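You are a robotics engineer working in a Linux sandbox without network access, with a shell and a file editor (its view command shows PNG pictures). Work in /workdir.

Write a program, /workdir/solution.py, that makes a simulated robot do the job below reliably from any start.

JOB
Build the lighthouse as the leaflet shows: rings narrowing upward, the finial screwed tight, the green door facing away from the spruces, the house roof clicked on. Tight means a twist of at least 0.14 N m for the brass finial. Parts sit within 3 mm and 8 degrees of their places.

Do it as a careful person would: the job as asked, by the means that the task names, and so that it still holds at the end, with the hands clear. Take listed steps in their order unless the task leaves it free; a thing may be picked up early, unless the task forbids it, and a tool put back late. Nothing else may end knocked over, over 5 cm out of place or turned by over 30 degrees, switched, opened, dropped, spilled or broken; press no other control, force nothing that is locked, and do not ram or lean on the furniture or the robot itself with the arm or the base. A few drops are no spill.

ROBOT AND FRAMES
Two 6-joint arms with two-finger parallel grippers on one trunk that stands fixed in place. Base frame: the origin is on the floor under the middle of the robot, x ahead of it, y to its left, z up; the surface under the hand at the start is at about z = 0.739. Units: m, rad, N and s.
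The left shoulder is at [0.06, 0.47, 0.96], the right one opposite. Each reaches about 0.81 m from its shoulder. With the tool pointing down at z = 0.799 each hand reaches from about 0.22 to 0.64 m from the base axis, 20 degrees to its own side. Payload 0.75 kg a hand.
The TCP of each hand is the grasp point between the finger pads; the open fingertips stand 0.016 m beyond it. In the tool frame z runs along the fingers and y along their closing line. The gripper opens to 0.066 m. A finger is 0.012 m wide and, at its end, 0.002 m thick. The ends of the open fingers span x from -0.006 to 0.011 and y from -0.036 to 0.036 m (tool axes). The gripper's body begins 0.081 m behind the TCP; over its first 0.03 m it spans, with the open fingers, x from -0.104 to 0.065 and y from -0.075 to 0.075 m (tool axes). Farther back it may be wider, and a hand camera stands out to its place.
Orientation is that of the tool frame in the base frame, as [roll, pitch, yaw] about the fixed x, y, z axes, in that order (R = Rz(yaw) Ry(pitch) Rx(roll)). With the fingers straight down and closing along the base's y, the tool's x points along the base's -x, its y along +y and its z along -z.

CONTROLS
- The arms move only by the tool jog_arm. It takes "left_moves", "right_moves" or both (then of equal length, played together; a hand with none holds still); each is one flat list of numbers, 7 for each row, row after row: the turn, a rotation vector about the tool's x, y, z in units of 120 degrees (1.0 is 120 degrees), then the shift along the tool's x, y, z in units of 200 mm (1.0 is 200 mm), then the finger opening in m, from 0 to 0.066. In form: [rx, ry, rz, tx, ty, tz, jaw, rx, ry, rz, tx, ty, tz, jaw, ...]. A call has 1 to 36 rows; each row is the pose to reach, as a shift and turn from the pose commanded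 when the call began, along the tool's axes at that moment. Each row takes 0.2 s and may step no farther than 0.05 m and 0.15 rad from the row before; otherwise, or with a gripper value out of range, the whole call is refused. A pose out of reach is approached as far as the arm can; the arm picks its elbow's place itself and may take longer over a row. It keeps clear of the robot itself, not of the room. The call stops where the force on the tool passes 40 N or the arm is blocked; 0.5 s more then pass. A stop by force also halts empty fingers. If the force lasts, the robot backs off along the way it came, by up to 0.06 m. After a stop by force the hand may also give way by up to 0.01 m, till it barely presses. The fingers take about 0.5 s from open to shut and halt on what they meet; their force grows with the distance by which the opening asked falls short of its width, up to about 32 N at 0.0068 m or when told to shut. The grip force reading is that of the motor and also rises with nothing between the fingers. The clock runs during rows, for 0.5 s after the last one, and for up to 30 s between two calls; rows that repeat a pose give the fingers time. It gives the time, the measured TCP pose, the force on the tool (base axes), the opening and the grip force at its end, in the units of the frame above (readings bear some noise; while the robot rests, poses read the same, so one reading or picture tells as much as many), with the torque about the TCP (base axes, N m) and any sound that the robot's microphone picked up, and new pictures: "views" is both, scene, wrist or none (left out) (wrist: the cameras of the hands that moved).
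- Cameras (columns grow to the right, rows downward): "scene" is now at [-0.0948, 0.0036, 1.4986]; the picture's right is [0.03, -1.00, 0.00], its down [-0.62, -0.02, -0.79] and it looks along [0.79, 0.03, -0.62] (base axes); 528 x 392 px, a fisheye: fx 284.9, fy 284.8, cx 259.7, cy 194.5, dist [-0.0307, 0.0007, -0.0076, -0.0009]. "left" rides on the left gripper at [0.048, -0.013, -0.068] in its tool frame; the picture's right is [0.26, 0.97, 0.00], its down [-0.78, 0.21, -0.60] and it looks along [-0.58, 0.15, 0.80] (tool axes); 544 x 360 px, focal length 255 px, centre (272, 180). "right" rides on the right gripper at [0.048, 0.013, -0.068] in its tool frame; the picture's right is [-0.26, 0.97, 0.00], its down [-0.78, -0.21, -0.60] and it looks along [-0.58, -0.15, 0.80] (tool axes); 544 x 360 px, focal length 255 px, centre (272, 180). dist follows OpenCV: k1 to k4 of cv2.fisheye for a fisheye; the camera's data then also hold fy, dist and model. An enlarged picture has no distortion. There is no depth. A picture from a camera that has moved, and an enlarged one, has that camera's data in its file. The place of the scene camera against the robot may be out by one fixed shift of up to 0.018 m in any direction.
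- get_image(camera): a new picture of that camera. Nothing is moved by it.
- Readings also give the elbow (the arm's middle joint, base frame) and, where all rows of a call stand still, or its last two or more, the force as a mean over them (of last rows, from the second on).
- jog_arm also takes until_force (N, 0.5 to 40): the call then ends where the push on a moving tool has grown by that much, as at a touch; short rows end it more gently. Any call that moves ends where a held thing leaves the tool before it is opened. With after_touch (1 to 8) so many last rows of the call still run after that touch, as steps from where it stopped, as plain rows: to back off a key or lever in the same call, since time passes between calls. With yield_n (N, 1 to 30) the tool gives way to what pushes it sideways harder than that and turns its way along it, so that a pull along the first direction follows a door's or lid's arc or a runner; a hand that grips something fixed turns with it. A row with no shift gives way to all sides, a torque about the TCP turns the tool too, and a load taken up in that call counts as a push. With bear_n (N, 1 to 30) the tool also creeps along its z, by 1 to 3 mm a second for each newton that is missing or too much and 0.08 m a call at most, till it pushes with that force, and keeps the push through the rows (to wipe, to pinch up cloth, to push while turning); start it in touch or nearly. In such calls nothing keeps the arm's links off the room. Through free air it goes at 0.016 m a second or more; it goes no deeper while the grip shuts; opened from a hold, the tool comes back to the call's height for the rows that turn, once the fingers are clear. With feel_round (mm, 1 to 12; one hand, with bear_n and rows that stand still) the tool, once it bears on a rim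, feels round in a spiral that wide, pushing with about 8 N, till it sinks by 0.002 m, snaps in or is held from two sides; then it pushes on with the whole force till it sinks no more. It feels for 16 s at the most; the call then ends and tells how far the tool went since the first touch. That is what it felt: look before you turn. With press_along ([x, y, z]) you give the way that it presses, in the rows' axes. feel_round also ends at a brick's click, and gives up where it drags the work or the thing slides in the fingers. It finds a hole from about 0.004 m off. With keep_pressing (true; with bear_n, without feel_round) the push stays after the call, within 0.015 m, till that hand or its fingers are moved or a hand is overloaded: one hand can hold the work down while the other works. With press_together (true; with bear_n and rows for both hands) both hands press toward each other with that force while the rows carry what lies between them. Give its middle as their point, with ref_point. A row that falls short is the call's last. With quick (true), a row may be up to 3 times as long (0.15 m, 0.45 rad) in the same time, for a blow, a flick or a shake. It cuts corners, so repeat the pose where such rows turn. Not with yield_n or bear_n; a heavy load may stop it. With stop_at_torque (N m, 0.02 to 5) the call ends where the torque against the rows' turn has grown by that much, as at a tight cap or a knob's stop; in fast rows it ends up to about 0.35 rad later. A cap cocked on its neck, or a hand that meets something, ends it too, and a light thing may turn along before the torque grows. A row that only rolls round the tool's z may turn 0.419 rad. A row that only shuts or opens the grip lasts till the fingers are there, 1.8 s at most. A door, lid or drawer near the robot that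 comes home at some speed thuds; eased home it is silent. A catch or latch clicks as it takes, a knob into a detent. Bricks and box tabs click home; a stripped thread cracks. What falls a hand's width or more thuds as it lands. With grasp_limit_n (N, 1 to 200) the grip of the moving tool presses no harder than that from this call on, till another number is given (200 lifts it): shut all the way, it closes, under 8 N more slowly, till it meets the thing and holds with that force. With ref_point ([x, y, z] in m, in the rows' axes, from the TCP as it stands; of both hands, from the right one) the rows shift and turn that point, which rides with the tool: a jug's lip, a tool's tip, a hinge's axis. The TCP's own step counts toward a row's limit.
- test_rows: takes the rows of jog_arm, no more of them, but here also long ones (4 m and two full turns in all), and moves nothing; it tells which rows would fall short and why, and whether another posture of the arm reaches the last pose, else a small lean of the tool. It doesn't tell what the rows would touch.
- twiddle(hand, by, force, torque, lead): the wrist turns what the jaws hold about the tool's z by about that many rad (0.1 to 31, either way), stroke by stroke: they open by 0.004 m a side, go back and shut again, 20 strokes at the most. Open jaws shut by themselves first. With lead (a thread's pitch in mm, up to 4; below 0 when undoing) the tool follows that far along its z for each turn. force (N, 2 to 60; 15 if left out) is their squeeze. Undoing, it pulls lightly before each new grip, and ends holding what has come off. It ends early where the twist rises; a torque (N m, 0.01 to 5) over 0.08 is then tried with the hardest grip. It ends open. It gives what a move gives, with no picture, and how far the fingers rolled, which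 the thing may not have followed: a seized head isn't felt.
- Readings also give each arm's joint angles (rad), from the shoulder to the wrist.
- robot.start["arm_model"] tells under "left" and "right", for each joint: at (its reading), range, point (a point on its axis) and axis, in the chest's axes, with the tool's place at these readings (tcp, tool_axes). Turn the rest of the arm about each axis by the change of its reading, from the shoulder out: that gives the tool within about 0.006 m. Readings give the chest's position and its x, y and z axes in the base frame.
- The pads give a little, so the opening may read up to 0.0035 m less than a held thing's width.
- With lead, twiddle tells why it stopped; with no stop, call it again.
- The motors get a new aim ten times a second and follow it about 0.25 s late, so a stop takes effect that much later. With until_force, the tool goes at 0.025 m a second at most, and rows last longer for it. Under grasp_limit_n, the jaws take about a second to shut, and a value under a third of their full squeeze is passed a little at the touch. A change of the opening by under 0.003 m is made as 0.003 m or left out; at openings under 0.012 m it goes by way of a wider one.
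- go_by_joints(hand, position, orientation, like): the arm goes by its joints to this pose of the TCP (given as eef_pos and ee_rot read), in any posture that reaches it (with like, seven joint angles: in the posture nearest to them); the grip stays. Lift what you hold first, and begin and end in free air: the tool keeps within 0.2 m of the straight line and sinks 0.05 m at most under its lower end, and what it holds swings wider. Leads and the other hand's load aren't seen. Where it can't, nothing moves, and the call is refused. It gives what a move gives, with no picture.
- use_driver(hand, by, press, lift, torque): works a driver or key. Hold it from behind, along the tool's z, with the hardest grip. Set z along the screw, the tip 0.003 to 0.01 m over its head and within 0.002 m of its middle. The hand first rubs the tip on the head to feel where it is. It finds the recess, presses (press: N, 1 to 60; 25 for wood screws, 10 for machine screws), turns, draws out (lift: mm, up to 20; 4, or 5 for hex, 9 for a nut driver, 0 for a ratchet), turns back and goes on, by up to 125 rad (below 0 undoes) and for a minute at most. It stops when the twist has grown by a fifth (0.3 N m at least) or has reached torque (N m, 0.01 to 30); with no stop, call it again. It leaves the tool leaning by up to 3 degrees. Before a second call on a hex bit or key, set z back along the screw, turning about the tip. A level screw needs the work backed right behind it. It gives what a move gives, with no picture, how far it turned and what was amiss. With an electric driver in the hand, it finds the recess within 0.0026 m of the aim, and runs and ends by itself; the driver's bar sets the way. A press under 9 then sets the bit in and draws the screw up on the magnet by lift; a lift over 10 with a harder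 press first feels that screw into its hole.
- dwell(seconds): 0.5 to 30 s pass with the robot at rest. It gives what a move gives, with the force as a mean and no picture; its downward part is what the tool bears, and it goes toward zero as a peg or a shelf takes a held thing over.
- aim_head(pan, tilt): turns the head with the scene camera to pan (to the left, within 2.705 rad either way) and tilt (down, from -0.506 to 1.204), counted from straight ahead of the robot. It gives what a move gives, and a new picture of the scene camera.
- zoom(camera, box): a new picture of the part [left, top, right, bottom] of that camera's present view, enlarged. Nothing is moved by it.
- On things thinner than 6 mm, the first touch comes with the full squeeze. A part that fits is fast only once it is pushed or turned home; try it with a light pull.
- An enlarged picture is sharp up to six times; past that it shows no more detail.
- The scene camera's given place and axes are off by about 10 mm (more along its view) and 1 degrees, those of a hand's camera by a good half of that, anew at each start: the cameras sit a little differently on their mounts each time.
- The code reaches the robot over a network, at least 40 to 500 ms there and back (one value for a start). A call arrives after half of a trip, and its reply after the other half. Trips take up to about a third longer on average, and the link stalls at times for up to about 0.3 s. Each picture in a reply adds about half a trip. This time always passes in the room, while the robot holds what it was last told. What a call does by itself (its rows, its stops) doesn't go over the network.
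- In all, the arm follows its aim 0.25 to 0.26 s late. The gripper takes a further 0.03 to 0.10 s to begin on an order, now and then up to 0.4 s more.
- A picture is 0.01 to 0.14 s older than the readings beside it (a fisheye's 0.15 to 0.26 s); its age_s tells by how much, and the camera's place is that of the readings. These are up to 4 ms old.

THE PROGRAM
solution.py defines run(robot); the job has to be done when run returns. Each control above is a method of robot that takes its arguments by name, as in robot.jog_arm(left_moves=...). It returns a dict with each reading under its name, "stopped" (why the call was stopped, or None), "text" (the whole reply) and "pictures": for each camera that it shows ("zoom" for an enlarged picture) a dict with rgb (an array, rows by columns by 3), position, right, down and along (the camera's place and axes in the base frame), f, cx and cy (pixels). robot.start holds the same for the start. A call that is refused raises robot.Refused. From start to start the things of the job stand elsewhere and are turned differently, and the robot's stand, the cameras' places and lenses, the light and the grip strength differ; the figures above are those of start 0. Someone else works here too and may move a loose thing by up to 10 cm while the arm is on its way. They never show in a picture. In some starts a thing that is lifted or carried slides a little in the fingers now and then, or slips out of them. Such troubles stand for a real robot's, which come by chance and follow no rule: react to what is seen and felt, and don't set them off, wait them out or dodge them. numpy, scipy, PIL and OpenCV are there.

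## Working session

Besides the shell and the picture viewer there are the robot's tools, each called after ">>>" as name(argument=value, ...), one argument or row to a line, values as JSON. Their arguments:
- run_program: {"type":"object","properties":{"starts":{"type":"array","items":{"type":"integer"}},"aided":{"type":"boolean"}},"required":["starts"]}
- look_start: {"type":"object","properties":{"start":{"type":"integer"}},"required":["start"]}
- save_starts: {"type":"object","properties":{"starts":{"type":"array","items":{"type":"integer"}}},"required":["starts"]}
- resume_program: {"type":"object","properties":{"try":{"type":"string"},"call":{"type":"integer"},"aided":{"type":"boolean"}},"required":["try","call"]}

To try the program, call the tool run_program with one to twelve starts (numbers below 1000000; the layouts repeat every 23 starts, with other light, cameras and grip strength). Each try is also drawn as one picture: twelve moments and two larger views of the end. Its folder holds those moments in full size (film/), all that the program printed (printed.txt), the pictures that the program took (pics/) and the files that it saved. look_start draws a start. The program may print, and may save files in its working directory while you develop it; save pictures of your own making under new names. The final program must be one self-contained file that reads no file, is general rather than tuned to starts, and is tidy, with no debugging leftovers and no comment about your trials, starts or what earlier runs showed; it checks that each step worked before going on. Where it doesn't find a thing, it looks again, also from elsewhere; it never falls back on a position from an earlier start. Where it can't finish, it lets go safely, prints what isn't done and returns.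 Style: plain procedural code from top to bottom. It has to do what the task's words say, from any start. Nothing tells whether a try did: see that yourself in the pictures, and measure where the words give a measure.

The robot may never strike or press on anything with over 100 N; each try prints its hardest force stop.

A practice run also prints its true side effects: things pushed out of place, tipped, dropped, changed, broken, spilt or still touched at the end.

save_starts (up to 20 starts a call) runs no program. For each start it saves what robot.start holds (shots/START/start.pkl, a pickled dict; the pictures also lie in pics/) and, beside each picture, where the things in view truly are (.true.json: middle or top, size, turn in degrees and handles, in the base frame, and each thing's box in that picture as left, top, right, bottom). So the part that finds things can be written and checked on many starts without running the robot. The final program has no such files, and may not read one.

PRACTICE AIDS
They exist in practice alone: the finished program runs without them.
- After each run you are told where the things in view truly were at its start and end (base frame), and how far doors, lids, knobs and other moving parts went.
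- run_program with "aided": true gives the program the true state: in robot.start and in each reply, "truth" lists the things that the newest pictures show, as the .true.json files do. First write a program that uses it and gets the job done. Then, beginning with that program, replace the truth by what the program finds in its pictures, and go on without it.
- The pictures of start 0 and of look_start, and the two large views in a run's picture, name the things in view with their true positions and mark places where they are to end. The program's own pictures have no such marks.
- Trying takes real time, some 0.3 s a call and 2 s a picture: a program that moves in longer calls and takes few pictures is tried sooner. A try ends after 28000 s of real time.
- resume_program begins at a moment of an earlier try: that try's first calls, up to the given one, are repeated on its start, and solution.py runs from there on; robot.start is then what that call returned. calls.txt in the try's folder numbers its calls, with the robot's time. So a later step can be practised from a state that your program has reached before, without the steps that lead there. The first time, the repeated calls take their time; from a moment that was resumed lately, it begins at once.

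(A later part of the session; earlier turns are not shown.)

```bash
cd /workdir && cat src/60_plan.py src/45_motion.py src/42_room.py src/40_arm.py
```

```text
# ---------------------------------------------------------------- choosing grasps

HOVER = 0.018


def grasps_of(grips, size):
    """Poses of the tool in a part's frame, the width that each holds, and a cost for holding less firmly."""
    poses, widths, costs = [], [], []
    for (axis, width, height, reluctance), side, pitch, (depth, higher) in itertools.product(
            grips, (1, -1), np.arange(-150, 180, 7.5), ((5, 0), (11, 0), (11, 2.5), (11, 5), (11, 8), (13, 0))):
        up = X if axis[2] else Z
        R = np.column_stack([np.cross(side * axis, -up), side * axis, -up]) @ about(1, pitch * DEG)
        poses.append(pose(R, (height * size * Z + higher * up - R @ [3.3, 0, depth]) * MM))
        widths.append(width * size * MM)
        costs.append(reluctance + 0.12 * higher + 0.004 * depth ** 2 + 0.5 * (pitch / 90) ** 2 + 0.06 * max(0, width * size - 48))
    return np.array(poses), np.array(widths), np.array(costs)


def goal_of(w, part):
    """A part's place: on the ledge, or on the house as this really stands."""
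    if part.base and part.base.done and not part.on_rod:
        T = part.base.T
        return pose(shortest_turn(T[:3, 2], Z) @ T[:3, :3], apply(T, part.seat - part.base.seat))
    return scaled(w.ledge, 1 / w.size) @ pose(p=part.seat)


def entry(w, part):
    """How far above its place a part comes clear of its socket or the rod."""
    return ROD_TOP * MM * w.size - part.seat[2] if part.on_rod else part.socket


def is_threaded(w, part, T):
    """Whether a part at T may be on the rod or in its socket."""
    off = (T - goal_of(w, part))[:3, 3]
    return norm(off[:2]) < part.radius and off[2] < entry(w, part)


def way_in(T, rise):
    """Tool poses at a grasp T, backed off from it along the fingers, and raised over it."""
    backed = [shifted(T, -back * T[..., :3, 2]) for back in (0, 0.012, 0.028, 0.05)]
    return np.stack(backed + [shifted(T, share * rise * Z) for share in (0.2, 0.45, 0.7, 1)], -3)


def station(w, part, T, rise=0.04, toll=0.0, seat=None):
    """A pose of a part, with a first estimate of what each hand, grasp and turn of it costs there."""
    tools = T @ part.turns @ part.grasps[:, None]
    corners = np.array([(x, y, z) for x, half, z in ((-112, 25, -97), (65, 4, -62), (0, 75, -72)) for y in (-half, half)]) * MM
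    clear = (tools[..., 2, :3] @ corners.T).min(-1) + tools[..., 2, 3] > w.table + 5 * MM
    costs = np.full((2, *clear.shape), np.inf)
    for cost, hand in zip(costs, HANDS):
        q = joints_for(hand, way_in(tools[clear], rise)[:, [0, 3, 5, 7]])
        spare = leeway(q).min(1)
        strain = 6 * np.maximum(0.4 - spare, 0) ** 2 + 0.08 * (q[:, 0, 3] ** 2 + 0.3 * q[:, 0, 5] ** 2)
        cost[clear] = np.where(spare > 0, toll + strain + 0.5 * (1 + tools[clear][:, 2, 2]), np.inf)
    return SimpleNamespace(T=T, rise=rise, seat=seat, costs=costs.reshape(-1, len(part.turns)), checked=set())


def leg_of(part, stop, choice):
    """The hand, the grasp's number and the tool's pose for the cheapest turn of a choice."""
    hand, k = divmod(choice, len(part.grasps))
    return HANDS[hand], k, stop.T @ part.turns[stop.costs[choice].argmin()] @ part.grasps[k]


def check(w, room, part, stop, choice):
    """Adds to the costs of a choice at a station for coming close to things; tells whether it was checked before."""
    known = True
    while (choice, (spin := stop.costs[choice].argmin())) not in stop.checked and np.isfinite(stop.costs[choice, spin]):
        hand, k, T = leg_of(part, stop, choice)
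        q = joints_for(hand, way_in(T, stop.rise))
        free = clearance(w, room, hand, q[:1], part.openings[k], enough=0.008)[0]
        if free > 0.5 * MM:
            free = clearance(w, room, hand, q, part.openings[k], enough=0.008).min()
        stop.costs[choice, spin] += 1.5 * MM / free - 0.15 if free > 0.5 * MM and leeway(q).min() > 0 else np.inf
        stop.checked.add((choice, spin))
        known = False
    return known


def cheapest_chain(w, room, part, start, rests, goals):
    """The cheapest series of legs (choice, from, to) that brings a part from start to a goal by way of up to two rests."""
    stops = [start, *rests, *goals]
    table = np.array([stop.costs.min(1) for stop in stops])
    while True:
        reached, trail, best = np.where(np.arange(len(stops)) == 0, 0, np.inf), [], (np.inf,)
        for legs in range(1, 4 if rests else 2):
            taking = reached[:, None] + table
            putting = taking.min(0) + np.tile(part.costs, 2) + table
            reached = putting.min(1)
            trail.append((taking.argmin(0), putting.argmin(1)))
            end = len(stops) - len(goals) + reached[-len(goals):].argmin()
            best = min(best, (reached[end], legs, end))
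            reached[-len(goals):] = np.inf
        if np.isinf(best[0]):
            return np.inf, []
        chain, end = [], best[2]
        for sources, choices in trail[:best[1]][::-1]:
            chain.insert(0, (choices[end], sources[choices[end]], end))
            end = chain[0][1]
        ends = [(choice, k) for choice, *pair in chain for k in pair]
        if all([check(w, room, part, stops[k], choice) for choice, k in ends]):
            return best[0], [(choice, stops[a], stops[b]) for choice, a, b in chain]
        for choice, k in ends:
            table[k, choice] = stops[k].costs[choice].min()


def free_spots(w, part):
    """Points on the table and near the edges of the mats where a part can be set down with room round it."""
    grid = np.stack(np.meshgrid(np.arange(0.29, 0.6, 0.01), np.arange(-0.5, 0.5, 0.01), w.table), -1).reshape(-1, 3)
    things = [apply(other.T, other.shell) for other in w.parts if other is not part and other.T is not None]
    room = cKDTree(np.concatenate([w.leaflet, *things])[:, :2]).query(grid[:, :2])[0]
    for k, (T, rim, top) in enumerate(slabs(w)):
        beyond = outside(rim, apply(inv(T), grid))
        on_mat = (beyond < -0.6 * part.radius - 0.012) & (k > 0)
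        room = np.where(on_mat, room, np.minimum(room, beyond))
        grid[on_mat, 2] += top * w.size
    crowding = 4 * np.maximum(part.radius + 0.045 - room, 0) + (room < part.radius + 0.012)
    wishes = [(0.33, 0), (0.36, 0.25), (0.36, -0.25), *(apply(T, -0.1 * X)[:2] for T in w.mats)]
    return grid[np.unique([np.argmin(norm(grid[:, :2] - wish, axis=1) + crowding) for wish in wishes])]


def rests_for(w, part):
    """Stations at which a part can be set down and taken anew; a peg may stand in another's hole meanwhile."""
    rests = [station(w, part, goal_of(w, other), toll=2, seat=other) for other in w.parts
             if other is not part and not other.done and other.seat[2] == part.seat[2] and part.round and not part.on_rod]
    for spot, face in itertools.product(free_spots(w, part), part.faces):
        rolls = part.round and abs(face[2]) < 0.9
        for heading in np.arange(0, 360, 30 if rolls or not part.round else 360) * DEG:
            R = about(2, heading) @ shortest_turn(face, -Z)
            T = pose(R, spot - R @ part.middle + Z * ((part.shell - part.middle) @ face).max())
            rests.append(station(w, part, T, toll=1 + 0.5 * rolls))
    return rests


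def goals_for(w, part):
    """Stations at a part's place; a part on the rod may be let go above it if the hand has no room."""
    return [station(w, part, shifted(goal_of(w, part), up * Z), entry(w, part) + HOVER - up, 50 * up, part)
            for up in (0, 0.01, 0.025, 0.045, 0.07, 0.1) if up == 0 or up < part.socket - 0.01]


def plan(w, part):
    """The cost and the legs of the best way to bring a part to its place; from near there, it is first lifted clear."""
    rise = max(0.04, is_threaded(w, part, part.T) * (entry(w, part) + HOVER - (part.T - goal_of(w, part))[2, 3]))
    room, start, goals = obstacles(w, part), station(w, part, part.T, rise), goals_for(w, part)
    cost, chain = cheapest_chain(w, room, part, start, [], goals)
    if cost > 6:
        cost, chain = cheapest_chain(w, room, part, start, rests_for(w, part), goals)
    return cost, chain


def hardest_first(w, group):
    """Parts whose order is free, sorted by what each would cost if it came last."""
    costs = []
    for part in group:
        later = SimpleNamespace(**vars(w))
        later.parts = [SimpleNamespace(**{**vars(other), 'T': goal_of(w, other), 'done': True})
                       if other is not part and k < len(group) else other for k, other in enumerate(w.parts)]
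        cost = 0 if part.T is None else plan(later, part)[0]
        costs.append(min(cost, 50) + 10 * norm(goal_of(w, part)[:3, 3] - SHOULDER['right']))
    return [group[k] for k in np.argsort(costs)[::-1]]


# ---------------------------------------------------------------- moving the soft arms

PLAY = np.array([3, 17, 7.5, 3, 3, 3.5]) * 1e-3  # rad by which friction holds each joint back
GIVE = np.array([0, 3.1, 1.5, 6, 8, 0]) * 1e-3  # rad by which each joint sinks under 1 N m of the arm's weight
# Spreads of what the readings do not show: the joints' zeros, their bending under load, the base's height and tilt.
FLAWS = np.array([8, 10, 10, 30, 30, 50, 1.5, 2, 3, 3, 2, 8, 8]) * 1e-3
PACE = 0.036  # m for each row through free air


class Mishap(Exception):
    """A step has not gone as planned."""


def read_pose(reply, hand):
    roll, pitch, yaw = reply[hand + '_ee_rot']
    return pose(about(2, yaw) @ about(1, pitch) @ about(0, roll), reply[hand + '_eef_pos'])


def new_arm(hand, start):
    angles = joints_for(hand, read_pose(start, hand))
    picture = prepare(start['pictures'][hand])
    return SimpleNamespace(hand=hand, command=links(hand, angles - GIVE * weight_torque(hand, angles))[0], jaw=WIDE,
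                           flaws=0 * FLAWS, play=0.8 * PLAY, way=np.zeros(6), gain=np.ones(3),
                           load=NO_LOAD, held=None, pace=PACE, mount=inv(read_pose(start, hand)) @ picture['given'])


def true_pose(hand, angles, flaws):
    T = links(hand, angles + flaws[:6] + np.pad(flaws[6:10], 1) * weight_torque(hand, angles))[0]
    return pose(turn([*flaws[11:13], 0]), SHOULDER[hand] + flaws[10] * Z) @ shifted(T, -SHOULDER[hand])


def true_angles(arm, angles):
    """The joint angles at which a flawless arm would have its tool where this one has it at these readings."""
    return joints_for(arm.hand, true_pose(arm.hand, angles, arm.flaws))


def read_angles(arm, q):
    """The readings at which the tool is where a flawless arm has it at q."""
    base = pose(turn([*arm.flaws[11:13], 0]), SHOULDER[arm.hand] + arm.flaws[10] * Z)
    angles = joints_for(arm.hand, shifted(inv(base) @ links(arm.hand, q)[0], SHOULDER[arm.hand])) - arm.flaws[:6]
    return angles - np.pad(arm.flaws[6:10], 1) * weight_torque(arm.hand, angles)


def note(w, reply):
    """Takes the arms' state from a reply."""
    for hand, arm in w.arms.items():
        arm.angles = joints_for(hand, read_pose(reply, hand))
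        arm.q = true_angles(arm, arm.angles)
        arm.tcp, arm.gap = links(hand, arm.q)[0], reply[hand + '_finger_gap']
        arm.force = np.array(reply.get(hand + '_mean force', reply[hand + '_contact_force']))
        arm.torque = np.array(reply[hand + '_torque'])
    w.reply, w.clicked = reply, w.clicked or 'snap' in reply['text']
    return reply


def send(w, arm, commands, **options):
    """Plays commanded joint angles as rows of jog_arm."""
    knots = [joints_for(arm.hand, arm.command), *np.clip(commands, LOWEST - 0.12, HIGHEST + [0.1, 0.015, 0.1, 0.1, 0.08, 0.1])]
    poses = links(arm.hand, np.concatenate([spaced(arm.hand, pair, 0.047)[1:] for pair in zip(knots, knots[1:])]))[0]
    for k in range(0, len(poses), 36):
        rows = [[*turn_vector(T) / (120 * DEG), *T[:3, 3] / 0.2, arm.jaw] for T in inv(arm.command) @ poses[k:k + 36]]
        reply = note(w, w.robot.jog_arm(**{arm.hand + '_moves': np.ravel(rows).tolist()}, **options))
        arm.command = poses[k:k + 36][-1]
        if reply['stopped'] or 'out of reach' in reply['text']:
            arm.command, arm.aim = read_pose(reply, arm.hand), arm.q
            raise Mishap(reply['stopped'] or 'a pose was out of reach')


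def lag(arm, angles, way):
    """How far the joints read from their commands; way tells, from -1 to 1, how each is pulled against its friction."""
    return GIVE * weight_torque(arm.hand, angles) - arm.play * way


def drive(w, arm, knots, step, **options):
    """Moves through true joint angles, leading each joint by its lag; returns the readings to be expected."""
    path = read_angles(arm, spaced(arm.hand, knots, step, ease=step > 0.01))
    ways = [arm.way]
    for change in np.diff(path, axis=0):
        ways.append(np.clip(ways[-1] + change / 0.0015, -1, 1))
    arm.way, arm.aim = ways[-1], knots[-1]
    commands = (path - lag(arm, path, np.array(ways)))[1:]
    send(w, arm, [*commands, commands[-1]], **options)
    return path[-1]


def follow(w, arm, knots, step):
    """Moves through free air and learns from where the joints come to rest how the command has drifted."""
    expected = drive(w, arm, [arm.q, *knots], step)
    miss = np.clip(arm.angles - expected, -0.1, 0.1) * (np.abs(arm.way) > 0.9)
    arm.command = nudged(arm.command, 0.6 * difference(*links(arm.hand, np.array([expected + miss, expected]))[0]))
    arm.play = np.clip(arm.play - 0.2 * np.clip(miss, -0.01, 0.01) * arm.way, 0.2 * PLAY, 2 * PLAY)


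def line(hand, q, T):
    """Joint angles along the straight way of the tool from q to T."""
    start = links(hand, q)[0]
    return joints_for(hand, np.array([nudged(start, t * difference(T, start)) for t in np.linspace(0, 1, 9)[1:]]))


def move(w, arm, T, step=0.004):
    follow(w, arm, line(arm.hand, arm.q, T), step)


def onward(w, arm, shifts, step=0.002):
    """Moves on from the last aim by one shift after another, wherever the tool is held back."""
    knots = [arm.aim]
    for shift in shifts:
        knots += list(line(arm.hand, knots[-1], shifted(links(arm.hand, knots[-1])[0], shift)))
    drive(w, arm, knots, step)


def relax(w, arm):
    """Takes the push off the joints, so that friction holds them where they are."""
    arm.way = np.zeros(6)
    drive(w, arm, [arm.q, arm.q], MM)


def travel(w, arm, goal, room=None):
    follow(w, arm, route(w, room or obstacles(w), arm, goal), arm.pace)


def grip(w, arm, jaw, force=200):
    arm.jaw = jaw
    send(w, arm, [joints_for(arm.hand, arm.command)] * 2, grasp_limit_n=force)


def park(w, arm):
    """Takes an arm out of the way, where it is also told its pose afresh."""
    goal = joints_for(arm.hand, tool([0.25, 0.68 * SIDE[arm.hand], 1.0], 40 * DEG * SIDE[arm.hand]))
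    if np.abs(goal - arm.q).max() > 0.2:
        follow(w, arm, [goal] if w.furniture is None else route(w, obstacles(w), arm, goal), arm.pace)
        arm.command = links(arm.hand, goal)[0]
        note(w, w.robot.go_by_joints(hand=arm.hand, position=arm.command[:3, 3].tolist(), like=list(w.reply[arm.hand + '_joint angles']),
                                     orientation=Rotation.from_matrix(arm.command[:3, :3]).as_euler('xyz').tolist()))


# ---------------------------------------------------------------- keeping clear of things

NO_LOAD = np.zeros((0, 4))


def surface(V, F, spacing):
    """Points spread evenly over triangles, and the triangle of each."""
    a, b, c = V[F].transpose(1, 0, 2)
    area = np.cumsum(norm(cross(b - a, c - a), axis=1)) / 2
    k = np.arange(0.5, area[-1] / spacing ** 2)
    face = np.searchsorted(area, k * spacing ** 2)
    u = np.sqrt(1 - (area[face] - k * spacing ** 2) / np.diff(area, prepend=0)[face])[:, None]
    v = (k * 0.618034 % 1)[:, None]
    return a[face] * (1 - u) + u * (b[face] * (1 - v) + c[face] * v), face


def shell(V, spacing):
    """Points on the convex hull of corners."""
    hull = ConvexHull(V, qhull_options='QJ')
    return np.concatenate([V[hull.vertices], surface(V, hull.simplices, spacing)[0]])


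def gripper_balls(hand, gap):
    """Centres and radii of balls that fill the gripper, in the tool's frame."""
    balls = []
    for z in (15, 12.5, 9, 5.5, 1.5, -3.5, -10, -18, -28, -42, -58):
        t = (16 - z) / 58.6
        r = np.clip(10.6 * t, 1.2, 11)
        across = np.linspace(-1.3 - 19.8 * t + r, max(8.9 + 11.8 * t, 42 * t - 21) - r, 4)
        balls += [(x, side * (gap / 2 / MM + 5 * t + r), z, r) for x in across for side in (-1, 1)]
    balls += [(x, y, -86, 17) for x in (-9, 7) for y in range(-63, 64, 18)]
    balls += [(x, y, -116, 22) for x in range(-95, 0, 22) for y in (-8, 8)]
    balls += [(52, -14 * SIDE[hand], -75, 19), (30, -10 * SIDE[hand], -85, 15), (-5, 0, -160, 42)]
    return np.array(balls) * MM


def furniture(w):
    """Points on the ledge, the leaflet and the mats."""
    return np.concatenate([apply(w.ledge, surface(LEDGE['V'], LEDGE['F'], 2 * MM)[0]), shell(leaflet_mesh(*w.leaflet)['V'], 5 * MM),
                           *(apply(T, surface(PAD['V'], PAD['F'][PAD['N'][:, 2] > -0.5], 2 * MM)[0]) for T in w.mats)])


def obstacles(w, without=None):
    clouds = [apply(part.T, part.shell) for part in w.parts if part is not without and part.T is not None]
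    return cKDTree(np.concatenate([w.furniture, *clouds]))


def clearance(w, room, hand, q, gap, load=NO_LOAD, enough=0.03):
    """For each row of joint angles, how far arm, gripper and load keep from the table and the obstacles in room."""
    T, elbow, wrist = links(hand, q)
    balls = np.concatenate([gripper_balls(hand, gap), load])
    along = np.linspace(0, 1, 9)[:, None]
    centres = np.concatenate([balls[:, :3] @ T[:, :3, :3].transpose(0, 2, 1) + T[:, None, :3, 3],
                              wrist[:, None] * (1 - along) + elbow[:, None] * along], 1)
    radii = np.append(balls[:, 3], [0.045] * len(along))
    trunk = np.maximum(centres[..., 0] - 0.17, centres[..., 2] - 0.82)
    free = np.minimum((np.minimum(centres[..., 2] - w.table, trunk) - radii).min(1), enough)
    for low, high in ((0, 0.005), (0.005, 0.012), (0.012, 0.025), (0.025, 0.05)):
        some = (radii >= low) & (radii < high)
        distances = room.query(centres[:, some], distance_upper_bound=radii[some].max() + enough)[0]
        free = np.minimum(free, (distances - radii[some]).min(1))
    return free


def spaced(hand, knots, step, ease=False):
    """Joint angles along straight stretches between knots, about step (m, or a third of a rad) apart."""
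    knots = np.array(knots)
    t = np.linspace(0, len(knots) - 1, 20 * len(knots) - 19)
    fine = np.stack([np.interp(t, range(len(knots)), column) for column in knots.T], 1)
    moves = np.diff(links(hand, fine)[0], axis=0)
    lengths = np.max([norm(moves[:, :3, 3], axis=1), norm(moves[:, :3, :3], axis=(1, 2)) / 4.3,
                      np.abs(np.diff(fine, axis=0)).max(1) / 5], 0)
    run = np.concatenate([[0], np.cumsum(lengths + 1e-9)])
    at = np.linspace(0, 1, int(run[-1] / step) + 2)
    if ease:
        at = np.convolve(np.pad(at, 3, 'edge'), np.ones(4) / 4, 'valid')
    return np.stack([np.interp(at * run[-1], run, column) for column in fine.T], 1)


def withdrawn(hand, q, up, back):
    """Joint angles with the tool raised and drawn toward the shoulder."""
    T = links(hand, q)[0]
    return np.clip(joints_for(hand, shifted(T, up * Z - back * about(2, q[0])[:, 0])), LOWEST, HIGHEST)


def route(w, room, arm, goal):
    """Knots of a way to the joint angles goal that keeps well clear of everything, or else of the roomiest way."""
    best = (-np.inf,)
    for up, back in sorted(itertools.product((0, 0.04, 0.1, 0.18, 0.28), (0, 0.06, 0.14, 0.24)), key=sum):
        first, last = withdrawn(arm.hand, arm.q, up, back), withdrawn(arm.hand, goal, up, back)
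        for via in ([last], [first], [first, last]) if up + back else ([],):
            path = spaced(arm.hand, [arm.q, *via, goal], 0.015)
            free = clearance(w, room, arm.hand, path, max(arm.gap, arm.jaw), arm.load)
            widening = np.arange(len(path)) * 2.5 * MM - 2 * MM
            spare = (free - np.minimum(0.028, np.minimum(free[0] + widening, free[-1] + widening[::-1]))).min()
            if spare > best[0]:
                best = spare, [*via, goal]
            if spare > 0:
                return best[1]
    return best[1]


# ---------------------------------------------------------------- the arms' geometry

HANDS = ('left', 'right')
SIDE = dict(left=1, right=-1)
SHOULDER = {hand: np.array([0.06, 0.47 * SIDE[hand], 0.96]) for hand in HANDS}
UPPER_ARM, CRANK, FOREARM, HAND_LENGTH = 0.30585, 0.19596, 0.3, 0.1997
WRIST_TO_TOOL = np.array([[0., 0, 1], [0, 1, 0], [-1, 0, 0]])
DOWN = np.diag([-1., 1, -1])
LOWEST = np.array([-2.9, -1.7, 0.55, -2.9, 0.22, -2.9])
HIGHEST = np.array([2.9, 1.2, 2.7, 2.9, 2.1, 2.9])
WIDE = 0.066


def about(axis, angle):
    """Rotations about coordinate axis 0, 1 or 2."""
    i, j = (axis + 1) % 3, (axis + 2) % 3
    R = np.zeros(np.shape(angle) + (3, 3))
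    R[..., axis, axis] = 1
    R[..., i, i] = R[..., j, j] = np.cos(angle)
    R[..., j, i] = np.sin(angle)
    R[..., i, j] = -R[..., j, i]
    return R


def tool(p, heading, lean=0.0, roll=0.0):
    """Tool pose at p whose fingers lean from straight down toward a heading."""
    return pose(about(2, heading) @ about(1, -lean) @ DOWN @ about(2, roll), p)


def links(hand, q):
    """Tool pose, elbow and wrist at joint angles q."""
    q = np.moveaxis(q, -1, 0)
    waist = about(2, q[0])
    elbow = SHOULDER[hand] + UPPER_ARM * (waist @ about(1, q[1] + CRANK))[..., 2]
    forearm = waist @ about(1, q[1] + q[2] - np.pi / 2)
    wrist = elbow + FOREARM * forearm[..., 0]
    R = forearm @ about(0, q[3]) @ about(1, q[4]) @ about(0, q[5])
    return pose(R @ WRIST_TO_TOOL, wrist + HAND_LENGTH * R[..., 0]), elbow, wrist


def joints_for(hand, T):
    """Joint angles for tool poses; beyond reach, the arm comes out stretched."""
    x, y, z = np.moveaxis(T[..., :3, 3] - HAND_LENGTH * T[..., :3, 2] - SHOULDER[hand], -1, 0)
    span = np.clip(np.sqrt(x * x + y * y + z * z), 0.1, UPPER_ARM + FOREARM - 1e-6)
    rise = np.arctan2(np.hypot(x, y), z) - np.arccos((UPPER_ARM ** 2 + span ** 2 - FOREARM ** 2) / (2 * UPPER_ARM * span))
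    bend = np.arccos((span ** 2 - UPPER_ARM ** 2 - FOREARM ** 2) / (2 * UPPER_ARM * FOREARM))
    waist = np.arctan2(y, x)
    M = about(1, np.pi / 2 - rise - bend) @ about(2, -waist) @ T[..., :3, :3] @ WRIST_TO_TOOL.T
    return np.stack([waist, rise - CRANK, bend + CRANK, np.arctan2(M[..., 1, 0], -M[..., 2, 0]),
                     np.arccos(np.clip(M[..., 0, 0], -1, 1)), np.arctan2(M[..., 0, 1], M[..., 0, 2])], -1)


def leeway(q):
    """How far (rad) joint angles are from the nearest limit."""
    return np.minimum(q - LOWEST, HIGHEST - q).min(-1)


def jacobian(hand, q, point=(0, 0, 0)):
    """How a point of the tool moves with each joint."""
    T = links(hand, q + 1e-6 * np.eye(7, 6))[0]
    P = T[:, :3, :3] @ point + T[:, :3, 3]
    return (P[:6] - P[6]) / 1e-6


def weight_torque(hand, q):
    """Torque of the arm's own weight at each joint."""
    T, elbow, wrist = links(hand, q[..., None, :] + 1e-6 * np.eye(7, 6))
    energy = 8.5 * elbow[..., 2] + 7.8 * wrist[..., 2] + 3.7 * T[..., 2, 3]
    return (energy[..., 6:] - energy[..., :6]) / 1e-6
```

```bash
cd /workdir && cat src/75_screw.py src/80_tow.py exp/head.py exp/full.py ct.py tmp/reg.py ed.py
```

```text
# ---------------------------------------------------------------- screwing the finial tight

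TIGHT = 0.24  # N m, as the wrist reads it together with its own friction


def stroke_for(w, part):
    """The arm, the tool's first pose and the angle of the best stroke round the finial's place: long, with the fingers leaning little."""
    room, best = obstacles(w, part), (0,)
    for arm, lean in itertools.product(w.arms.values(), np.arange(0, 61, 7.5) * DEG):
        T = tool(goal_of(w, part)[:3, 3] + 7 * MM * Z, np.arange(0, 360, 15) * DEG, lean) @ pose(p=np.array([-3.5, 0, -13]) * MM)
        q = joints_for(arm.hand, shifted(T, 0.008 * Z))
        good = (leeway(q) > 0.1) & (clearance(w, room, arm.hand, q, 0.036) > 4 * MM)
        linked = good & np.roll(good, 1) & (np.abs(q - np.roll(q, 1, 0)).max(1) < 0.9)
        steps = np.cumprod([np.roll(linked, k) for k in range(20)], 0).sum(0)
        worth = steps.max() * np.exp(-lean) * (1 + 0.01 * q[0, 2])
        if worth > best[0]:
            best = worth, arm, T[steps.argmax()], steps.max() * 15 * DEG
    if best[0] == 0:
        raise Mishap('no hand can turn it')
    return best[1:]


def swing(w, arm, axis, angle, sink, step, **options):
    """Turns the tool clockwise about the upright line through a point while it sinks."""
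    share = np.linspace(0, 1, 25)
    poses = pose(about(2, -angle * share), axis - np.outer(share ** 0.5, sink * Z)) @ shifted(links(arm.hand, arm.aim)[0], -axis)
    drive(w, arm, joints_for(arm.hand, poses), step, **options)


def straddle(w, arm, part, T):
    """Brings the open fingers round the finial as the hand sees it; T, their pose with the finial in its place, is returned corrected."""
    found = fit_part(w, part, [hand_picture(w, arm)], part.T, 1e-4, 4 * MM, (20, 12, 8, 5, 3))
    if found.support < 0.4:
        part.T = None
        raise Mishap('it is not on the stud')
    part.T = found.T
    T = shifted(T, (part.T - goal_of(w, part))[:3, 3])
    for _ in range(4):
        if norm((arm.tcp - T)[:3, 3] * [1, 1, 0.6]) > 1.2 * MM:
            move(w, arm, T)
    return T


def end_stroke(w, arm, part, T):
    """Lets go of the finial and turns the tool back to the heading of T."""
    change = T @ inv(arm.tcp)
    relax(w, arm)
    grip(w, arm, arm.release)
    swing(w, arm, part.T[:3, 3], 0.3 - (np.arctan2(change[1, 0], change[0, 0]) + 0.3) % (2 * np.pi), 0, 0.045)


def run_down(w, arm, part, T, angle):
    """One stroke with a grip that slips before the thread is harmed; tells whether the finial has met its seat."""
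    T, seated = straddle(w, arm, part, T), False
    grip(w, arm, 0.0, 20)
    arm.aim = arm.q
    try:
        swing(w, arm, part.T[:3, 3], angle, MM, 0.04, stop_at_torque=0.07)
    except Mishap as stop:
        seated = 'torque' in str(stop)
        if not seated:
            raise
    end_stroke(w, arm, part, T)
    return seated


def nip_up(w, arm, part, T, angle):
    """Turns the seated finial on in small steps with the full grip; tells whether it has taken the twist that makes it tight."""
    T, tight = straddle(w, arm, part, T), False
    grip(w, arm, 0.0)
    arm.aim = arm.q
    for _ in range(min(int(angle / (5 * DEG)), 12)):
        if not tight:
            swing(w, arm, part.T[:3, 3], 5 * DEG, 0.15 * MM, 0.009)
            tight = arm.torque @ arm.tcp[:3, 2] / arm.tcp[2, 2] > TIGHT
    end_stroke(w, arm, part, T)
    return tight


def tighten(w, part):
    """Screws the finial down, stroke by stroke; returns the arm."""
    arm, T, angle = stroke_for(w, part)
    park(w, w.arms[HANDS[arm.hand == 'left']])
    arm.jaw = arm.release = 0.036
    travel(w, arm, np.clip(joints_for(arm.hand, shifted(T, 0.008 * Z - 0.025 * T[:3, 2])), LOWEST, HIGHEST))
    part.fast = False
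    for _ in range(int(12 * 2 * np.pi / angle)):
        if not part.fast:
            part.fast = run_down(w, arm, part, T, angle) and nip_up(w, arm, part, T, angle)
    let_go(w, arm, arm.release)
    part.T = goal_of(w, part)
    return arm


# ---------------------------------------------------------------- drawing the ledge within reach

SWAY = 0.0145  # m2; how a ledge that is pulled by its rod shares its motion between sliding and turning


def towed(w, pull):
    """The poses through which the ledge trails when its rod is pulled along the table."""
    poses = [w.ledge]
    for _ in range(10):
        rod = apply(poses[-1], np.array([*ROD, 0]) * MM)
        yaw = np.cross(rod - poses[-1][:3, 3], pull / 10)[2] / SWAY
        poses.append(pose(about(2, yaw), rod + pull / 10) @ shifted(poses[-1], -rod))
    return poses


def overreach(w, ledge):
    """A cost for the places that lie far from the hand nearest to their part, and for a rod over which no hand can point straight down."""
    cost = 0
    for part in w.parts:
        if not part.done:
            spans = [norm((apply(ledge, part.seat / w.size) - SHOULDER[hand])[:2]) for hand in HANDS]
            own = min(spans) if part.T is None else spans[int(part.T[1, 3] < 0)]
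            cost += np.clip(own - 0.63, 0, 0.08) + 10 * max(min(spans) - (0.525 if part.name == 'finial' else 0.67), 0)
    return cost


def tracks_for(w, fixed, loose):
    """The tracks of the ledge, past fixed and loose things, that are worth their trouble; the best first."""
    stay, tracks = overreach(w, w.ledge) - 0.25, []
    for x, y in itertools.product(np.arange(-0.3, 0.05, 0.015), np.arange(-0.15, 0.16, 0.015)):
        if np.hypot(x, y) < stay:
            track = towed(w, np.array([x, y, 0]))
            cost = overreach(w, track[-1]) + np.hypot(x, y) + 30 * max(0.255 - apply(track[-1], LEDGE['V'])[:, 0].min(), 0)
            for points, weight in ((fixed, 100), (loose, 20)):
                if cost < stay:
                    free = [outside(LEDGE_RIM, apply(inv(T), points)).min() for T in track]
                    cost += weight * max(0, *(np.minimum(free[0] + np.linspace(0, 0.015, len(free)), 0.018) - free))
            tracks += [(cost, track)] * bool(cost < stay)
    return [track for _, track in sorted(tracks, key=lambda pair: pair[0])]


def tow_for(w):
    """An arm, and its joint angles along the way, to draw the ledge nearer by the foot of the rod or the rings on it."""
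    fixed = np.concatenate([np.linspace(*w.leaflet), *(apply(T, shell(PAD['V'], 0.01)) for T in w.mats)])
    loose = np.concatenate([w.leaflet, *(apply(part.T, part.shell[::10]) for part in w.parts if part.T is not None and not rides(w, part))])
    height, heading, lean, roll = np.array(list(itertools.product((43, 64, 85), range(0, 360, 15), (53, 60, 68, 76), (0, 180)))).T
    holds = tool((np.array([*ROD, DECK]) + np.outer(height, Z)) * MM * w.size, heading * DEG, lean * DEG, roll * DEG)
    tracks = tracks_for(w, fixed, loose)
    for track in tracks[::len(tracks) // 20 + 1]:
        room, around, best = obstacles(w), cKDTree(np.concatenate([fixed, loose])), (0,)
        tools = scaled(np.array(track), 1 / w.size) @ holds[:, None]
        for arm in w.arms.values():
            paths = joints_for(arm.hand, np.concatenate([way_in(tools[:, 0], 0)[:, 3:0:-1], tools], 1))
            for path, worth in zip(paths, np.minimum(leeway(paths).min(1), 0.25) / height):
                if worth > best[0]:
                    free = min(clearance(w, room, arm.hand, path[:4], WIDE).min(), clearance(w, around, arm.hand, path, WIDE).min() - 4 * MM)
                    best = max(best, (worth * np.clip(free / (8 * MM) - 0.3, 0, 1), arm, path), key=lambda option: option[0])
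        if best[0] > 0:
            return best[1:]


def fetch_ledge(w):
    """Slides the ledge to where the hands can work on it, unless it is there."""
    for _ in range(4):
        tow = tow_for(w)
        if not tow:
            break
        arm, path = tow
        park(w, w.arms[HANDS[arm.hand == 'left']])
        arm.jaw = arm.release = WIDE
        travel(w, arm, path[0])
        if watch_ledge(w) < 3 * MM:
            reach_in(w, arm, links(arm.hand, path[3])[0])
            grip(w, arm, 0.0)
            if arm.gap > 5 * MM:
                taken, aim = arm.tcp, links(arm.hand, path[-1])[0]
                drive(w, arm, path[3:], 0.008)
                onward(w, arm, [(aim - arm.tcp)[:3, 3] * [0.8, 0.8, 0]], 0.004)
                place_ledge(w, level_nudge(w.ledge, difference(arm.tcp @ inv(taken) @ w.ledge, w.ledge)[[0, 1, 5]]))
            let_go(w, arm, WIDE)
        park(w, arm)
        watch_ledge(w)
        review(w, scene_picture(w))




import pickle, time, os, sys, traceback, builtins
cv2.setNumThreads(1)
np.set_printoptions(linewidth=200, suppress=True, precision=1)
CAP = [1500, 4200, 2]; LOG = []; TR = open('trace.txt', 'a', buffering=1) if os.getcwd() != '/workdir' else None; T0 = time.time(); SHORT = []
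def tr(*a): builtins.print(len(LOG) - 1, *a, file=TR)
def print(*a): tr('PRINT', *a); SHORT.append(f'{len(LOG) - 1} ' + ' '.join(map(str, a))[:70])
def extra(r):
    return ' | '.join(l for l in r['text'].split('\n') if not l.startswith(('time_s', 'left_', 'right_', 'left joints', 'right joints', 'chest', 'head pan', 'taken', 'stops so')) and 'times; it has' not in l)
class Logged:
    def __init__(s, robot):
        s.r = robot; s.start = robot.start; s.Refused = robot.Refused; LOG.append(('start', {}, s.slim(robot.start), 0))
    def slim(s, r):
        r = dict(r); r['pictures'] = {c: {k: v for k, v in p.items() if k != 'rgb'} for c, p in r.get('pictures', {}).items()}; return r
    def __getattr__(s, name):
        def f(**kw):
            t = time.time()
            if len(LOG) > CAP[0] or t - T0 > CAP[1] or sum('NOT DONE' in x for x in SHORT) >= CAP[2]: raise SystemError('cap')
            try: r = getattr(s.r, name)(**kw)
            except s.Refused as e: LOG.append((name, kw, dict(text='REFUSED ' + str(e), pictures={}), 0)); tr('REFUSED', name, e); raise
            LOG.append((name, kw, s.slim(r), time.time() - t))
            if extra(r): tr('   ~', name, extra(r)[:300])
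            return r
        return f
def light(pic): return {k: (np.uint8(np.clip(v, 0, 255)) if k == 'rgb' else v) for k, v in pic.items() if isinstance(k, str) and k != 'tone'}
def save(w, name):
    seen = [p.seen for p in w.parts]
    for p in w.parts: p.seen = [1] * len(p.seen); p.found = None
    big = [{k: vars(p).pop(k) for k in ('mesh', 'blurred', 'shell', 'grasps', 'widths', 'costs')} for p in w.parts]
    pickle.dump({k: v for k, v in vars(w).items() if k not in ('robot', 'reply', 'furniture', 'lens')}, open(name, 'wb'))
    for p, s, b in zip(w.parts, seen, big): p.seen = s; vars(p).update(b)
    if not os.path.exists('scene.pkl') and any(seen): pickle.dump((w.lens, light(next(s for s in seen[::-1] if s)[0])), open('scene.pkl', 'wb'))
def restore(robot, folder, call):
    w = SimpleNamespace(**pickle.load(open(f'{folder}/w{call}.pkl', 'rb')), robot=robot); w.furniture = furniture(w)
    w.lens, scene = pickle.load(open(f'{folder}/scene.pkl', 'rb')); scene['rgb'] = np.float32(scene['rgb']); fresh = new_kit(w.size)
    for p in w.parts:
        q = next(q for q in fresh if q.name == p.name and norm(q.seat[:2] - p.seat[:2]) < .005)
        vars(p).update({k: v for k, v in vars(q).items() if k not in ('T', 'seen', 'base', 'done')}); p.seen = [scene] * len(p.seen[:1])
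    if robot: note(w, robot.start if 'left_eef_pos' in robot.start else robot.dwell(seconds=0.5))
    return w
def auto(robot):
    import glob; now = robot.dwell(seconds=0.5)
    for d in sorted(glob.glob('/workdir/runs/0[1-9]*') + glob.glob('/workdir/runs/[1-9]*'))[::-1]:
        if os.path.exists(d + '/scene.pkl') and os.path.exists(d + '/log.pkl'):
            L = pickle.load(open(d + '/log.pkl', 'rb'))
            for k in sorted(int(f.split('/w')[-1][:-4]) for f in glob.glob(d + '/w[0-9]*.pkl')):
                r = next(l[2] for l in L[k::-1] + [(0, 0, now)] if 'time_s' in l[2])
                if -1 < now['time_s'] - r['time_s'] < 40 and r is not now and all(norm(np.subtract(r[h + '_eef_pos'], now[h + '_eef_pos'])) < .002 for h in HANDS): tr('restored', d, k); return restore(robot, d, k)
IMS = []
def shot(sights, text):
    for pic in {id(s['pic']): s['pic'] for s in sights}.values():
        S = [s for s in sights if s['pic'] is pic]; uv = np.concatenate([s['line']['uv'] for s in S]); size = 240
        if len(uv): c = (uv.min(0) + uv.max(0)) / 2; half = (uv.max(0) - uv.min(0)).max() / 2 + 20
        else: c = np.array(pic['rgb'].shape[1::-1]) / 2; half = c[0]
        k = size / 2 / half; A = np.array([[k, 0, size / 2 - k * c[0]], [0, k, size / 2 - k * c[1]]])
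        im = cv2.warpAffine(pic['rgb'], A, (size, size), flags=cv2.INTER_LINEAR).clip(0, 255).astype(np.uint8)
        for s in S:
            for p, hh in zip(s['line']['uv'], s['hit']):
                q = A @ [*p, 1]; cv2.circle(im, (int(q[0] * 16), int(q[1] * 16)), 9, (0, 255, 255) if hh > 0.5 else (255, 0, 255), -1, cv2.LINE_AA, 4)
        cv2.putText(im, f'{len(LOG) - 1} {text}', (3, 14), 0, 0.42, (255, 255, 0), 1, cv2.LINE_AA); IMS.append((len(LOG) - 1, text, cv2.imencode('.jpg', im)[1]))
def diff(T, U, at=0 * Z): return f'{(apply(T, at) - apply(U, at)) / MM} {turn_vector(T @ inv(U)) / DEG}'
def wrap(name, before=None, after=None):
    f = globals()[name]
    def g(*a, **k):
        b = before(*a, **k) if before else None; r = f(*a, **k)
        if after: after(r, b, *a, **k)
        return r
    globals()[name] = g
def _mount(w, part): tr('=====', part.name, f'{time.time() - T0:.0f}s'); save(w, f'w{len(LOG) - 1}.pkl'); return len(LOG)
wrap('mount', _mount, lambda r, b, w, part: None if part.done else print('NOT DONE', part.name))
def _plan(r, b, w, part):
    d = ''
    for choice, a, b in r[1]:
        h, k, A = leg_of(part, a, choice); B = leg_of(part, b, choice)[2]; d += f' g{k // 528}.{k % 6}{h[0]}{np.arccos(np.clip(-A[2, 2], -1, 1)) / DEG * np.sign(A[2, 0]):.0f}>{np.arccos(np.clip(-B[2, 2], -1, 1)) / DEG * np.sign(B[2, 0]):.0f}' + ('R' if b.seat is None else f'G{(b.T - goal_of(w, part))[2, 3] / MM:.0f}' if b.seat is part else 'H')
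    tr('plan', part.name, f'{r[0]:.1f}', d)
wrap('plan', None, _plan)
def _refine(r, b, w, part, pics, T):
    if 'hand' in pics[-1]: tr('inspect', diff(r.T, T, part.middle), f'{r.support:.2f} tilt {np.arccos(min(r.T[2, 2], 1)) / DEG:.0f}'); shot(r.sights[-1:], f'insp {r.support:.2f}')
wrap('refine', None, _refine)
wrap('find_parts', lambda w, *a: [p for p in w.parts if p.T is None], lambda r, b, w, *a: [(tr('found', p.name, None if p.T is None else f'{p.T[:3, 3] / MM} tilt {np.arccos(min(p.T[2, 2], 1)) / DEG:.0f} {p.found.support:.2f}'), p.T is None or shot(p.found.sights, 'found ' + p.name)) for p in b])
wrap('grip', None, lambda r, b, w, arm, jaw, *a: tr('grip', jaw, a, f'gap {arm.gap / MM:.1f}', 'off', (inv(links(arm.hand, arm.aim)[0]) @ arm.tcp)[:3, 3] / MM, 'F', arm.force))
wrap('look_in_hand', lambda w, arm, *a: arm.held, lambda r, b, w, arm, part, pic: (tr('inhand', diff(arm.held, b, part.middle), f'{r.support:.2f}'), shot(r.sights, f'hand {r.support:.2f}')))
wrap('look_at_seat', None, lambda r, b, w, arm, *a: (tr('seat', diff(r.change, np.eye(4), arm.tcp[:3, 3]), [(len(s['hit']), round(float(s['support']), 2)) for s in r.sights]), shot(r.sights, 'seat')))
REF = [np.eye(4)]
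def _enter(w, arm, T, *a): REF[0] = T; tr('enter q', np.round(arm.q, 2).tolist(), f'give {give_of(arm) / MM:.2f}')
wrap('enter', _enter); wrap('set_down', _enter)
wrap('approach', None, lambda r, b, w, arm, T, h: tr('  appr', (arm.tcp - REF[0])[:3, 3] / MM, 'aim', (T - REF[0])[:2, 3] / MM, 'rot', turn_vector(arm.tcp @ inv(T)) / DEG, 'F', arm.force))
wrap('onward', None, lambda r, b, w, arm, s, *a: tr('  on', np.round(np.sum(s, 0)[2] / MM, 1), (arm.tcp - REF[0])[:3, 3] / MM, 'lag', round((arm.tcp - links(arm.hand, arm.aim)[0])[2, 3] / MM, 1), 'F', arm.force))
wrap('sits', None, lambda r, b, part, T, goal, *a: tr('sits', r, diff(T, goal, part.middle)))
wrap('watch_ledge', None, lambda r, b, w: r > .7 * MM and (print if r > 3 * MM else tr)(f'ledge moved {r / MM:.1f}'))
wrap('confirm', None, lambda r, b, w, arm, part: (tr('confirm', part.done, [round(float(s['support']), 2) for s in r.sights]), shot(r.sights, f'conf {part.done}'), part.done or print('unconfirmed', part.name)))
wrap('calibrate', None, lambda r, b, w, *a: tr('calibrated', np.round(r, 2).tolist(), w.size, w.table, *[a.flaws * 1e3 for a in w.arms.values()]))
def state(w, arm, text): tr(text, (arm.tcp - links(arm.hand, arm.aim)[0])[:3, 3] / MM, 'rot', turn_vector(arm.tcp @ inv(links(arm.hand, arm.aim)[0])) / DEG, 'F', arm.force, 'M', np.round(arm.torque, 2).tolist(), f'roll {-arm.torque @ arm.tcp[:3, 2]:.3f} gap {arm.gap / MM:.1f} grip', w.reply[arm.hand + '_grip_force'])
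wrap('swing', None, lambda r, b, w, arm, axis, angle, *a, **k: state(w, arm, f'  swing {angle / DEG:.0f}'))
wrap('let_go', lambda w, arm, *a: state(w, arm, 'let go'))
wrap('straddle', None, lambda r, b, w, arm, part, T: tr('straddle', (part.T - goal_of(w, part))[:3, 3] / MM, 'in tool', (inv(arm.tcp) @ part.T)[:3, 3] / MM))
wrap('stroke_for', None, lambda r, b, w, part: tr('stroke', r[0].hand, f'lean {np.arccos(-r[1][2, 2]) / DEG:.0f} angle {r[2] / DEG:.0f}', np.round(joints_for(r[0].hand, r[1]), 2).tolist()))
def _tow(r, b, w):
    if r:
        A, B = links(r[0].hand, r[1][[3, -1]])[0]; TOW[:] = [B @ inv(A) @ w.ledge]; tr('tow', r[0].hand, diff(B, A), f'over {overreach(w, w.ledge):.2f}>{overreach(w, TOW[0]):.2f}')
def _tow0(w):
    if TOW: tr('towed off by', diff(w.ledge, TOW.pop(), np.array([*ROD, 0]) * MM), [round(float(norm((goal_of(w, w.parts[-1])[:3, 3] - SHOULDER[h])[:2])), 3) for h in HANDS])
TOW = []; wrap('tow_for', _tow0, _tow)
wrap('is_caught', None, lambda r, b, w, arm: tr('caught', r, truth(w, 'finial')))
def truth(w, name): return [(t['centre'], t['yaw'], t['tilt']) for t in w.reply.get('truth', []) if name in t['name']]
wrap('nip_up', None, lambda r, b, w, arm, *a: tr('tight', r, arm.play * 1e3))
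wrap('tighten', lambda w, part: (tr('saved'), save(w, f'w{len(LOG) - 1}.pkl')))
CASES = []
def snap(name):
    def f(w, *a):
        part = next(x for x in a if hasattr(x, 'seat') and hasattr(x, 'mesh')); arm = next((x.hand for x in a if hasattr(x, 'flaws')), None)
        CASES.append(dict(name=name, call=len(LOG) - 1, part=[p is part for p in w.parts].index(True), hand=arm, ledge=w.ledge, mats=list(w.mats),
                          parts=[dict(T=p.T, done=p.done, fast=p.fast, missed=list(p.missed), seen=[s.get('call') for s in p.seen]) for p in w.parts],
                          held={h: x.held for h, x in w.arms.items()}))
    wrap(name, f)
for _n in ('inspect', 'look_in_hand', 'confirm', 'locate', 'take'): snap(_n)
wrap('scene_picture', None, lambda r, b, *a: r.update(call=len(LOG) - 1))
def guarded(body):
    def run(robot):
        try: body(Logged(robot))
        except Exception: tr(traceback.format_exc()); SHORT.append(traceback.format_exc()[-500:])
        pickle.dump(LOG, open('log.pkl', 'wb')); pickle.dump(IMS, open('ims.pkl', 'wb')); pickle.dump(CASES, open('cases.pkl', 'wb')); TR.flush()
        builtins.print(f'{len(LOG)} calls {time.time() - T0:.0f}s;', '; '.join(SHORT)[-900:])
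    return run
run = guarded(run)
CAP[:] = [2200, 4500, 3]
# offline cases: for run,c in cases(name,*runs): w,arm,part=setup(run,c)
from hp import *
import functools
cv2.setNumThreads(1)
NAMES={'tower plinth':'plinth','railed gallery':'gallery','amber lens':'lens','lantern window':'window','lantern dome':'dome','keeper house':'house','brick chimney':'chimney','oil shed':'shed','toy spruce':'spruce'}
fl=functools.cache(files)
def folder(run): return glob.glob(f'/workdir/runs/*{run}')[-1]
class Pics:
    class Refused(Exception): pass
    def __init__(s,run,k): s.F,s.L=fl(run); s.k=k
    def last(s): return next(l[2] for l in s.L[s.k::-1] if 'left_eef_pos' in l[2])
    def __getattr__(s,name):
        def f(**kw):
            if name not in ('zoom','get_image'): return dict(s.last(),stopped=None,text='')
            s.k+=1
            while s.L[s.k][0]!=name: s.k+=1
            r=dict(s.L[s.k][2]); r['pictures']={c:dict(p,rgb=np.array(Image.open(s.F[s.k]).convert('RGB'))) for c,p in r['pictures'].items()}; return r
        return f
@functools.cache
def base(run):
    d=folder(run); return restore(None,d,min(int(f.split('/w')[-1][:-4]) for f in glob.glob(d+'/w[0-9]*.pkl')))
@functools.lru_cache(4)
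def scene(run,call):
    w=SimpleNamespace(**vars(base(run))); w.robot=Pics(run,call-11); return scene_picture(w)
def cases(name,*runs):
    return [(run,c) for run in runs for c in pickle.load(open(folder(run)+'/cases.pkl','rb')) if c['name']==name]
def setup(run,c):
    b=base(run); w=SimpleNamespace(**vars(b)); w.arms={h:SimpleNamespace(**vars(a)) for h,a in b.arms.items()}
    w.parts=[SimpleNamespace(**{**vars(p),**s,'missed':list(s['missed']),'seen':[]}) for p,s in zip(b.parts,c['parts'])]
    for p in w.parts:
        if p.base: p.base=w.parts[[q is p.base for q in b.parts].index(True)]
    part=w.parts[c['part']]; part.seen=[scene(run,k) for k in c['parts'][c['part']]['seen'] if k and c['name'] in ('inspect',)]
    w.ledge,w.mats=c['ledge'],list(c['mats']); w.robot=Pics(run,c['call']); note(w,w.robot.last())
    if c['name'] in ('take','locate'): w.furniture=furniture(w)
    for h,a in w.arms.items(): a.held=c['held'][h]
    return w,w.arms.get(c['hand']),part
def truths(run,call):
    out={}
    for l in fl(run)[1][:call+1]:
        if l[2]['pictures']:
            now={}
            for t in l[2].get('truth') or []: now.setdefault(NAMES.get(t['name'],t['name']),[]).append(t)
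            out.update(now)
    return out
def error(run,call,w,part,T):
    """position error in the ledge's terms, tilt error, yaw error"""
    tr=truths(run,call); led=tr['granite ledge'][0]
    if part.name not in tr: return None
    off=apply(w.ledge,(LEDGE['V'].min(0)*[1,1,0]+LEDGE['V'].max(0))/2)-led['centre']
    c=apply(T,(part.shell.min(0)+part.shell.max(0))/2)-off; t=min(tr[part.name],key=lambda t:norm(c-t['centre'])); d=(c-t['centre'])/MM
    if part.name=='spruce' and norm(d)>25: return None
    n=360/len(part.turns); yaw=(np.arctan2(T[1,0],T[0,0])/DEG-t['yaw']+n/2)%n-n/2
    return np.array([*d,np.arccos(np.clip(T[2,2],-1,1))/DEG-t['tilt'],yaw*(not part.round and t['tilt']<30)])
def show(n=48,cols=8,name='/workdir/tmp/a.png'):
    ims=[cv2.imdecode(j,1) for _,t,j in S.IMS][:n]; sheet(ims,min(cols,len(ims)),name)
import sys; sys.path.insert(0,'/workdir')
from ct import *
# reg.py kind runs(comma) names(comma|all) [thresh]
kind=sys.argv[1]; runs=[os.path.basename(os.path.dirname(f)) for r in sys.argv[2].split(',') for f in sorted(glob.glob(f'/workdir/runs/{r}*/cases.pkl'))]; names=sys.argv[3].split(',')
rows={}; last=[None]
def keep(name):
    f=getattr(S,name)
    def g(*a,**k): last[0]=f(*a,**k); return last[0]
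    setattr(S,name,g)
keep('refine')
for run,c in cases(kind,*runs):
    name=base(run).parts[c['part']].name
    if names!=['all'] and not any(n in name for n in names): continue
    if run=='019_start3' and 488<c['call']<892: continue
    w,arm,part=setup(run,c); n=len(S.IMS); flag=''
    if kind=='inspect':
        try: S.inspect(w,arm,part)
        except Mishap: flag='LOST'
        T,sup=last[0].T,f'{last[0].support:.2f}'; low=last[0].support<.6
    elif kind=='look_in_hand':
        w.robot.k-=1; f=S.look_in_hand(w,arm,part,hand_picture(w,arm)); T=arm.tcp@arm.held; s=f.sights[0]['support']; sup=f'{s:.2f}'; low=s<.55
    else:
        f=S.confirm(w,arm,part); T=f.T; sup='/'.join(f"{s['support']:.2f}" for s in f.sights)+f" d{np.round(apply(T-goal_of(w,part),part.middle)/MM,1)}"; flag='' if part.done else 'UNCONF'
        low=max(s['support'] for s in f.sights)<.72 or norm(apply(T-goal_of(w,part),part.middle))>1.8*MM
    e=error(run,w.robot.k,w,part,T); bad=flag or low or e is not None and (norm(e[:3])>4.5 or abs(e[3])>4 or abs(e[4])>4)
    rows.setdefault(name,[]).append(sup.split(' ')[0])
    if bad or len(sys.argv)>4: P(run[-7:],c['call'],name,sup,flag,None if e is None else np.round(e))
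    else: del S.IMS[n:]
if names!=['all']:
    for k,v in rows.items(): P(k,*v)
if S.IMS: show(name=f'/workdir/tmp/{kind}.png')
def sub(f,a,b,n=1):
    import glob; f=(glob.glob(f'/workdir/src/{f}*') or [f])[0]
    s=open(f).read(); assert s.count(a)>=1,(f,a); assert n==0 or s.count(a)==n,(f,a,s.count(a)); open(f,'w').write(s.replace(a,b))
def redef(name,new):
    """replace top-level function name by new text"""
    import glob,re
    for f in glob.glob('/workdir/src/*.py'):
        s=open(f).read(); m=re.search(r'^def %s\(.*?(?=^\S|\Z)'%name,s,re.S|re.M)
        if m: open(f,'w').write(s[:m.start()]+(new.strip('\n')+'\n\n\n' if new.strip() else '')+s[m.end():]); return
    raise KeyError(name)
```

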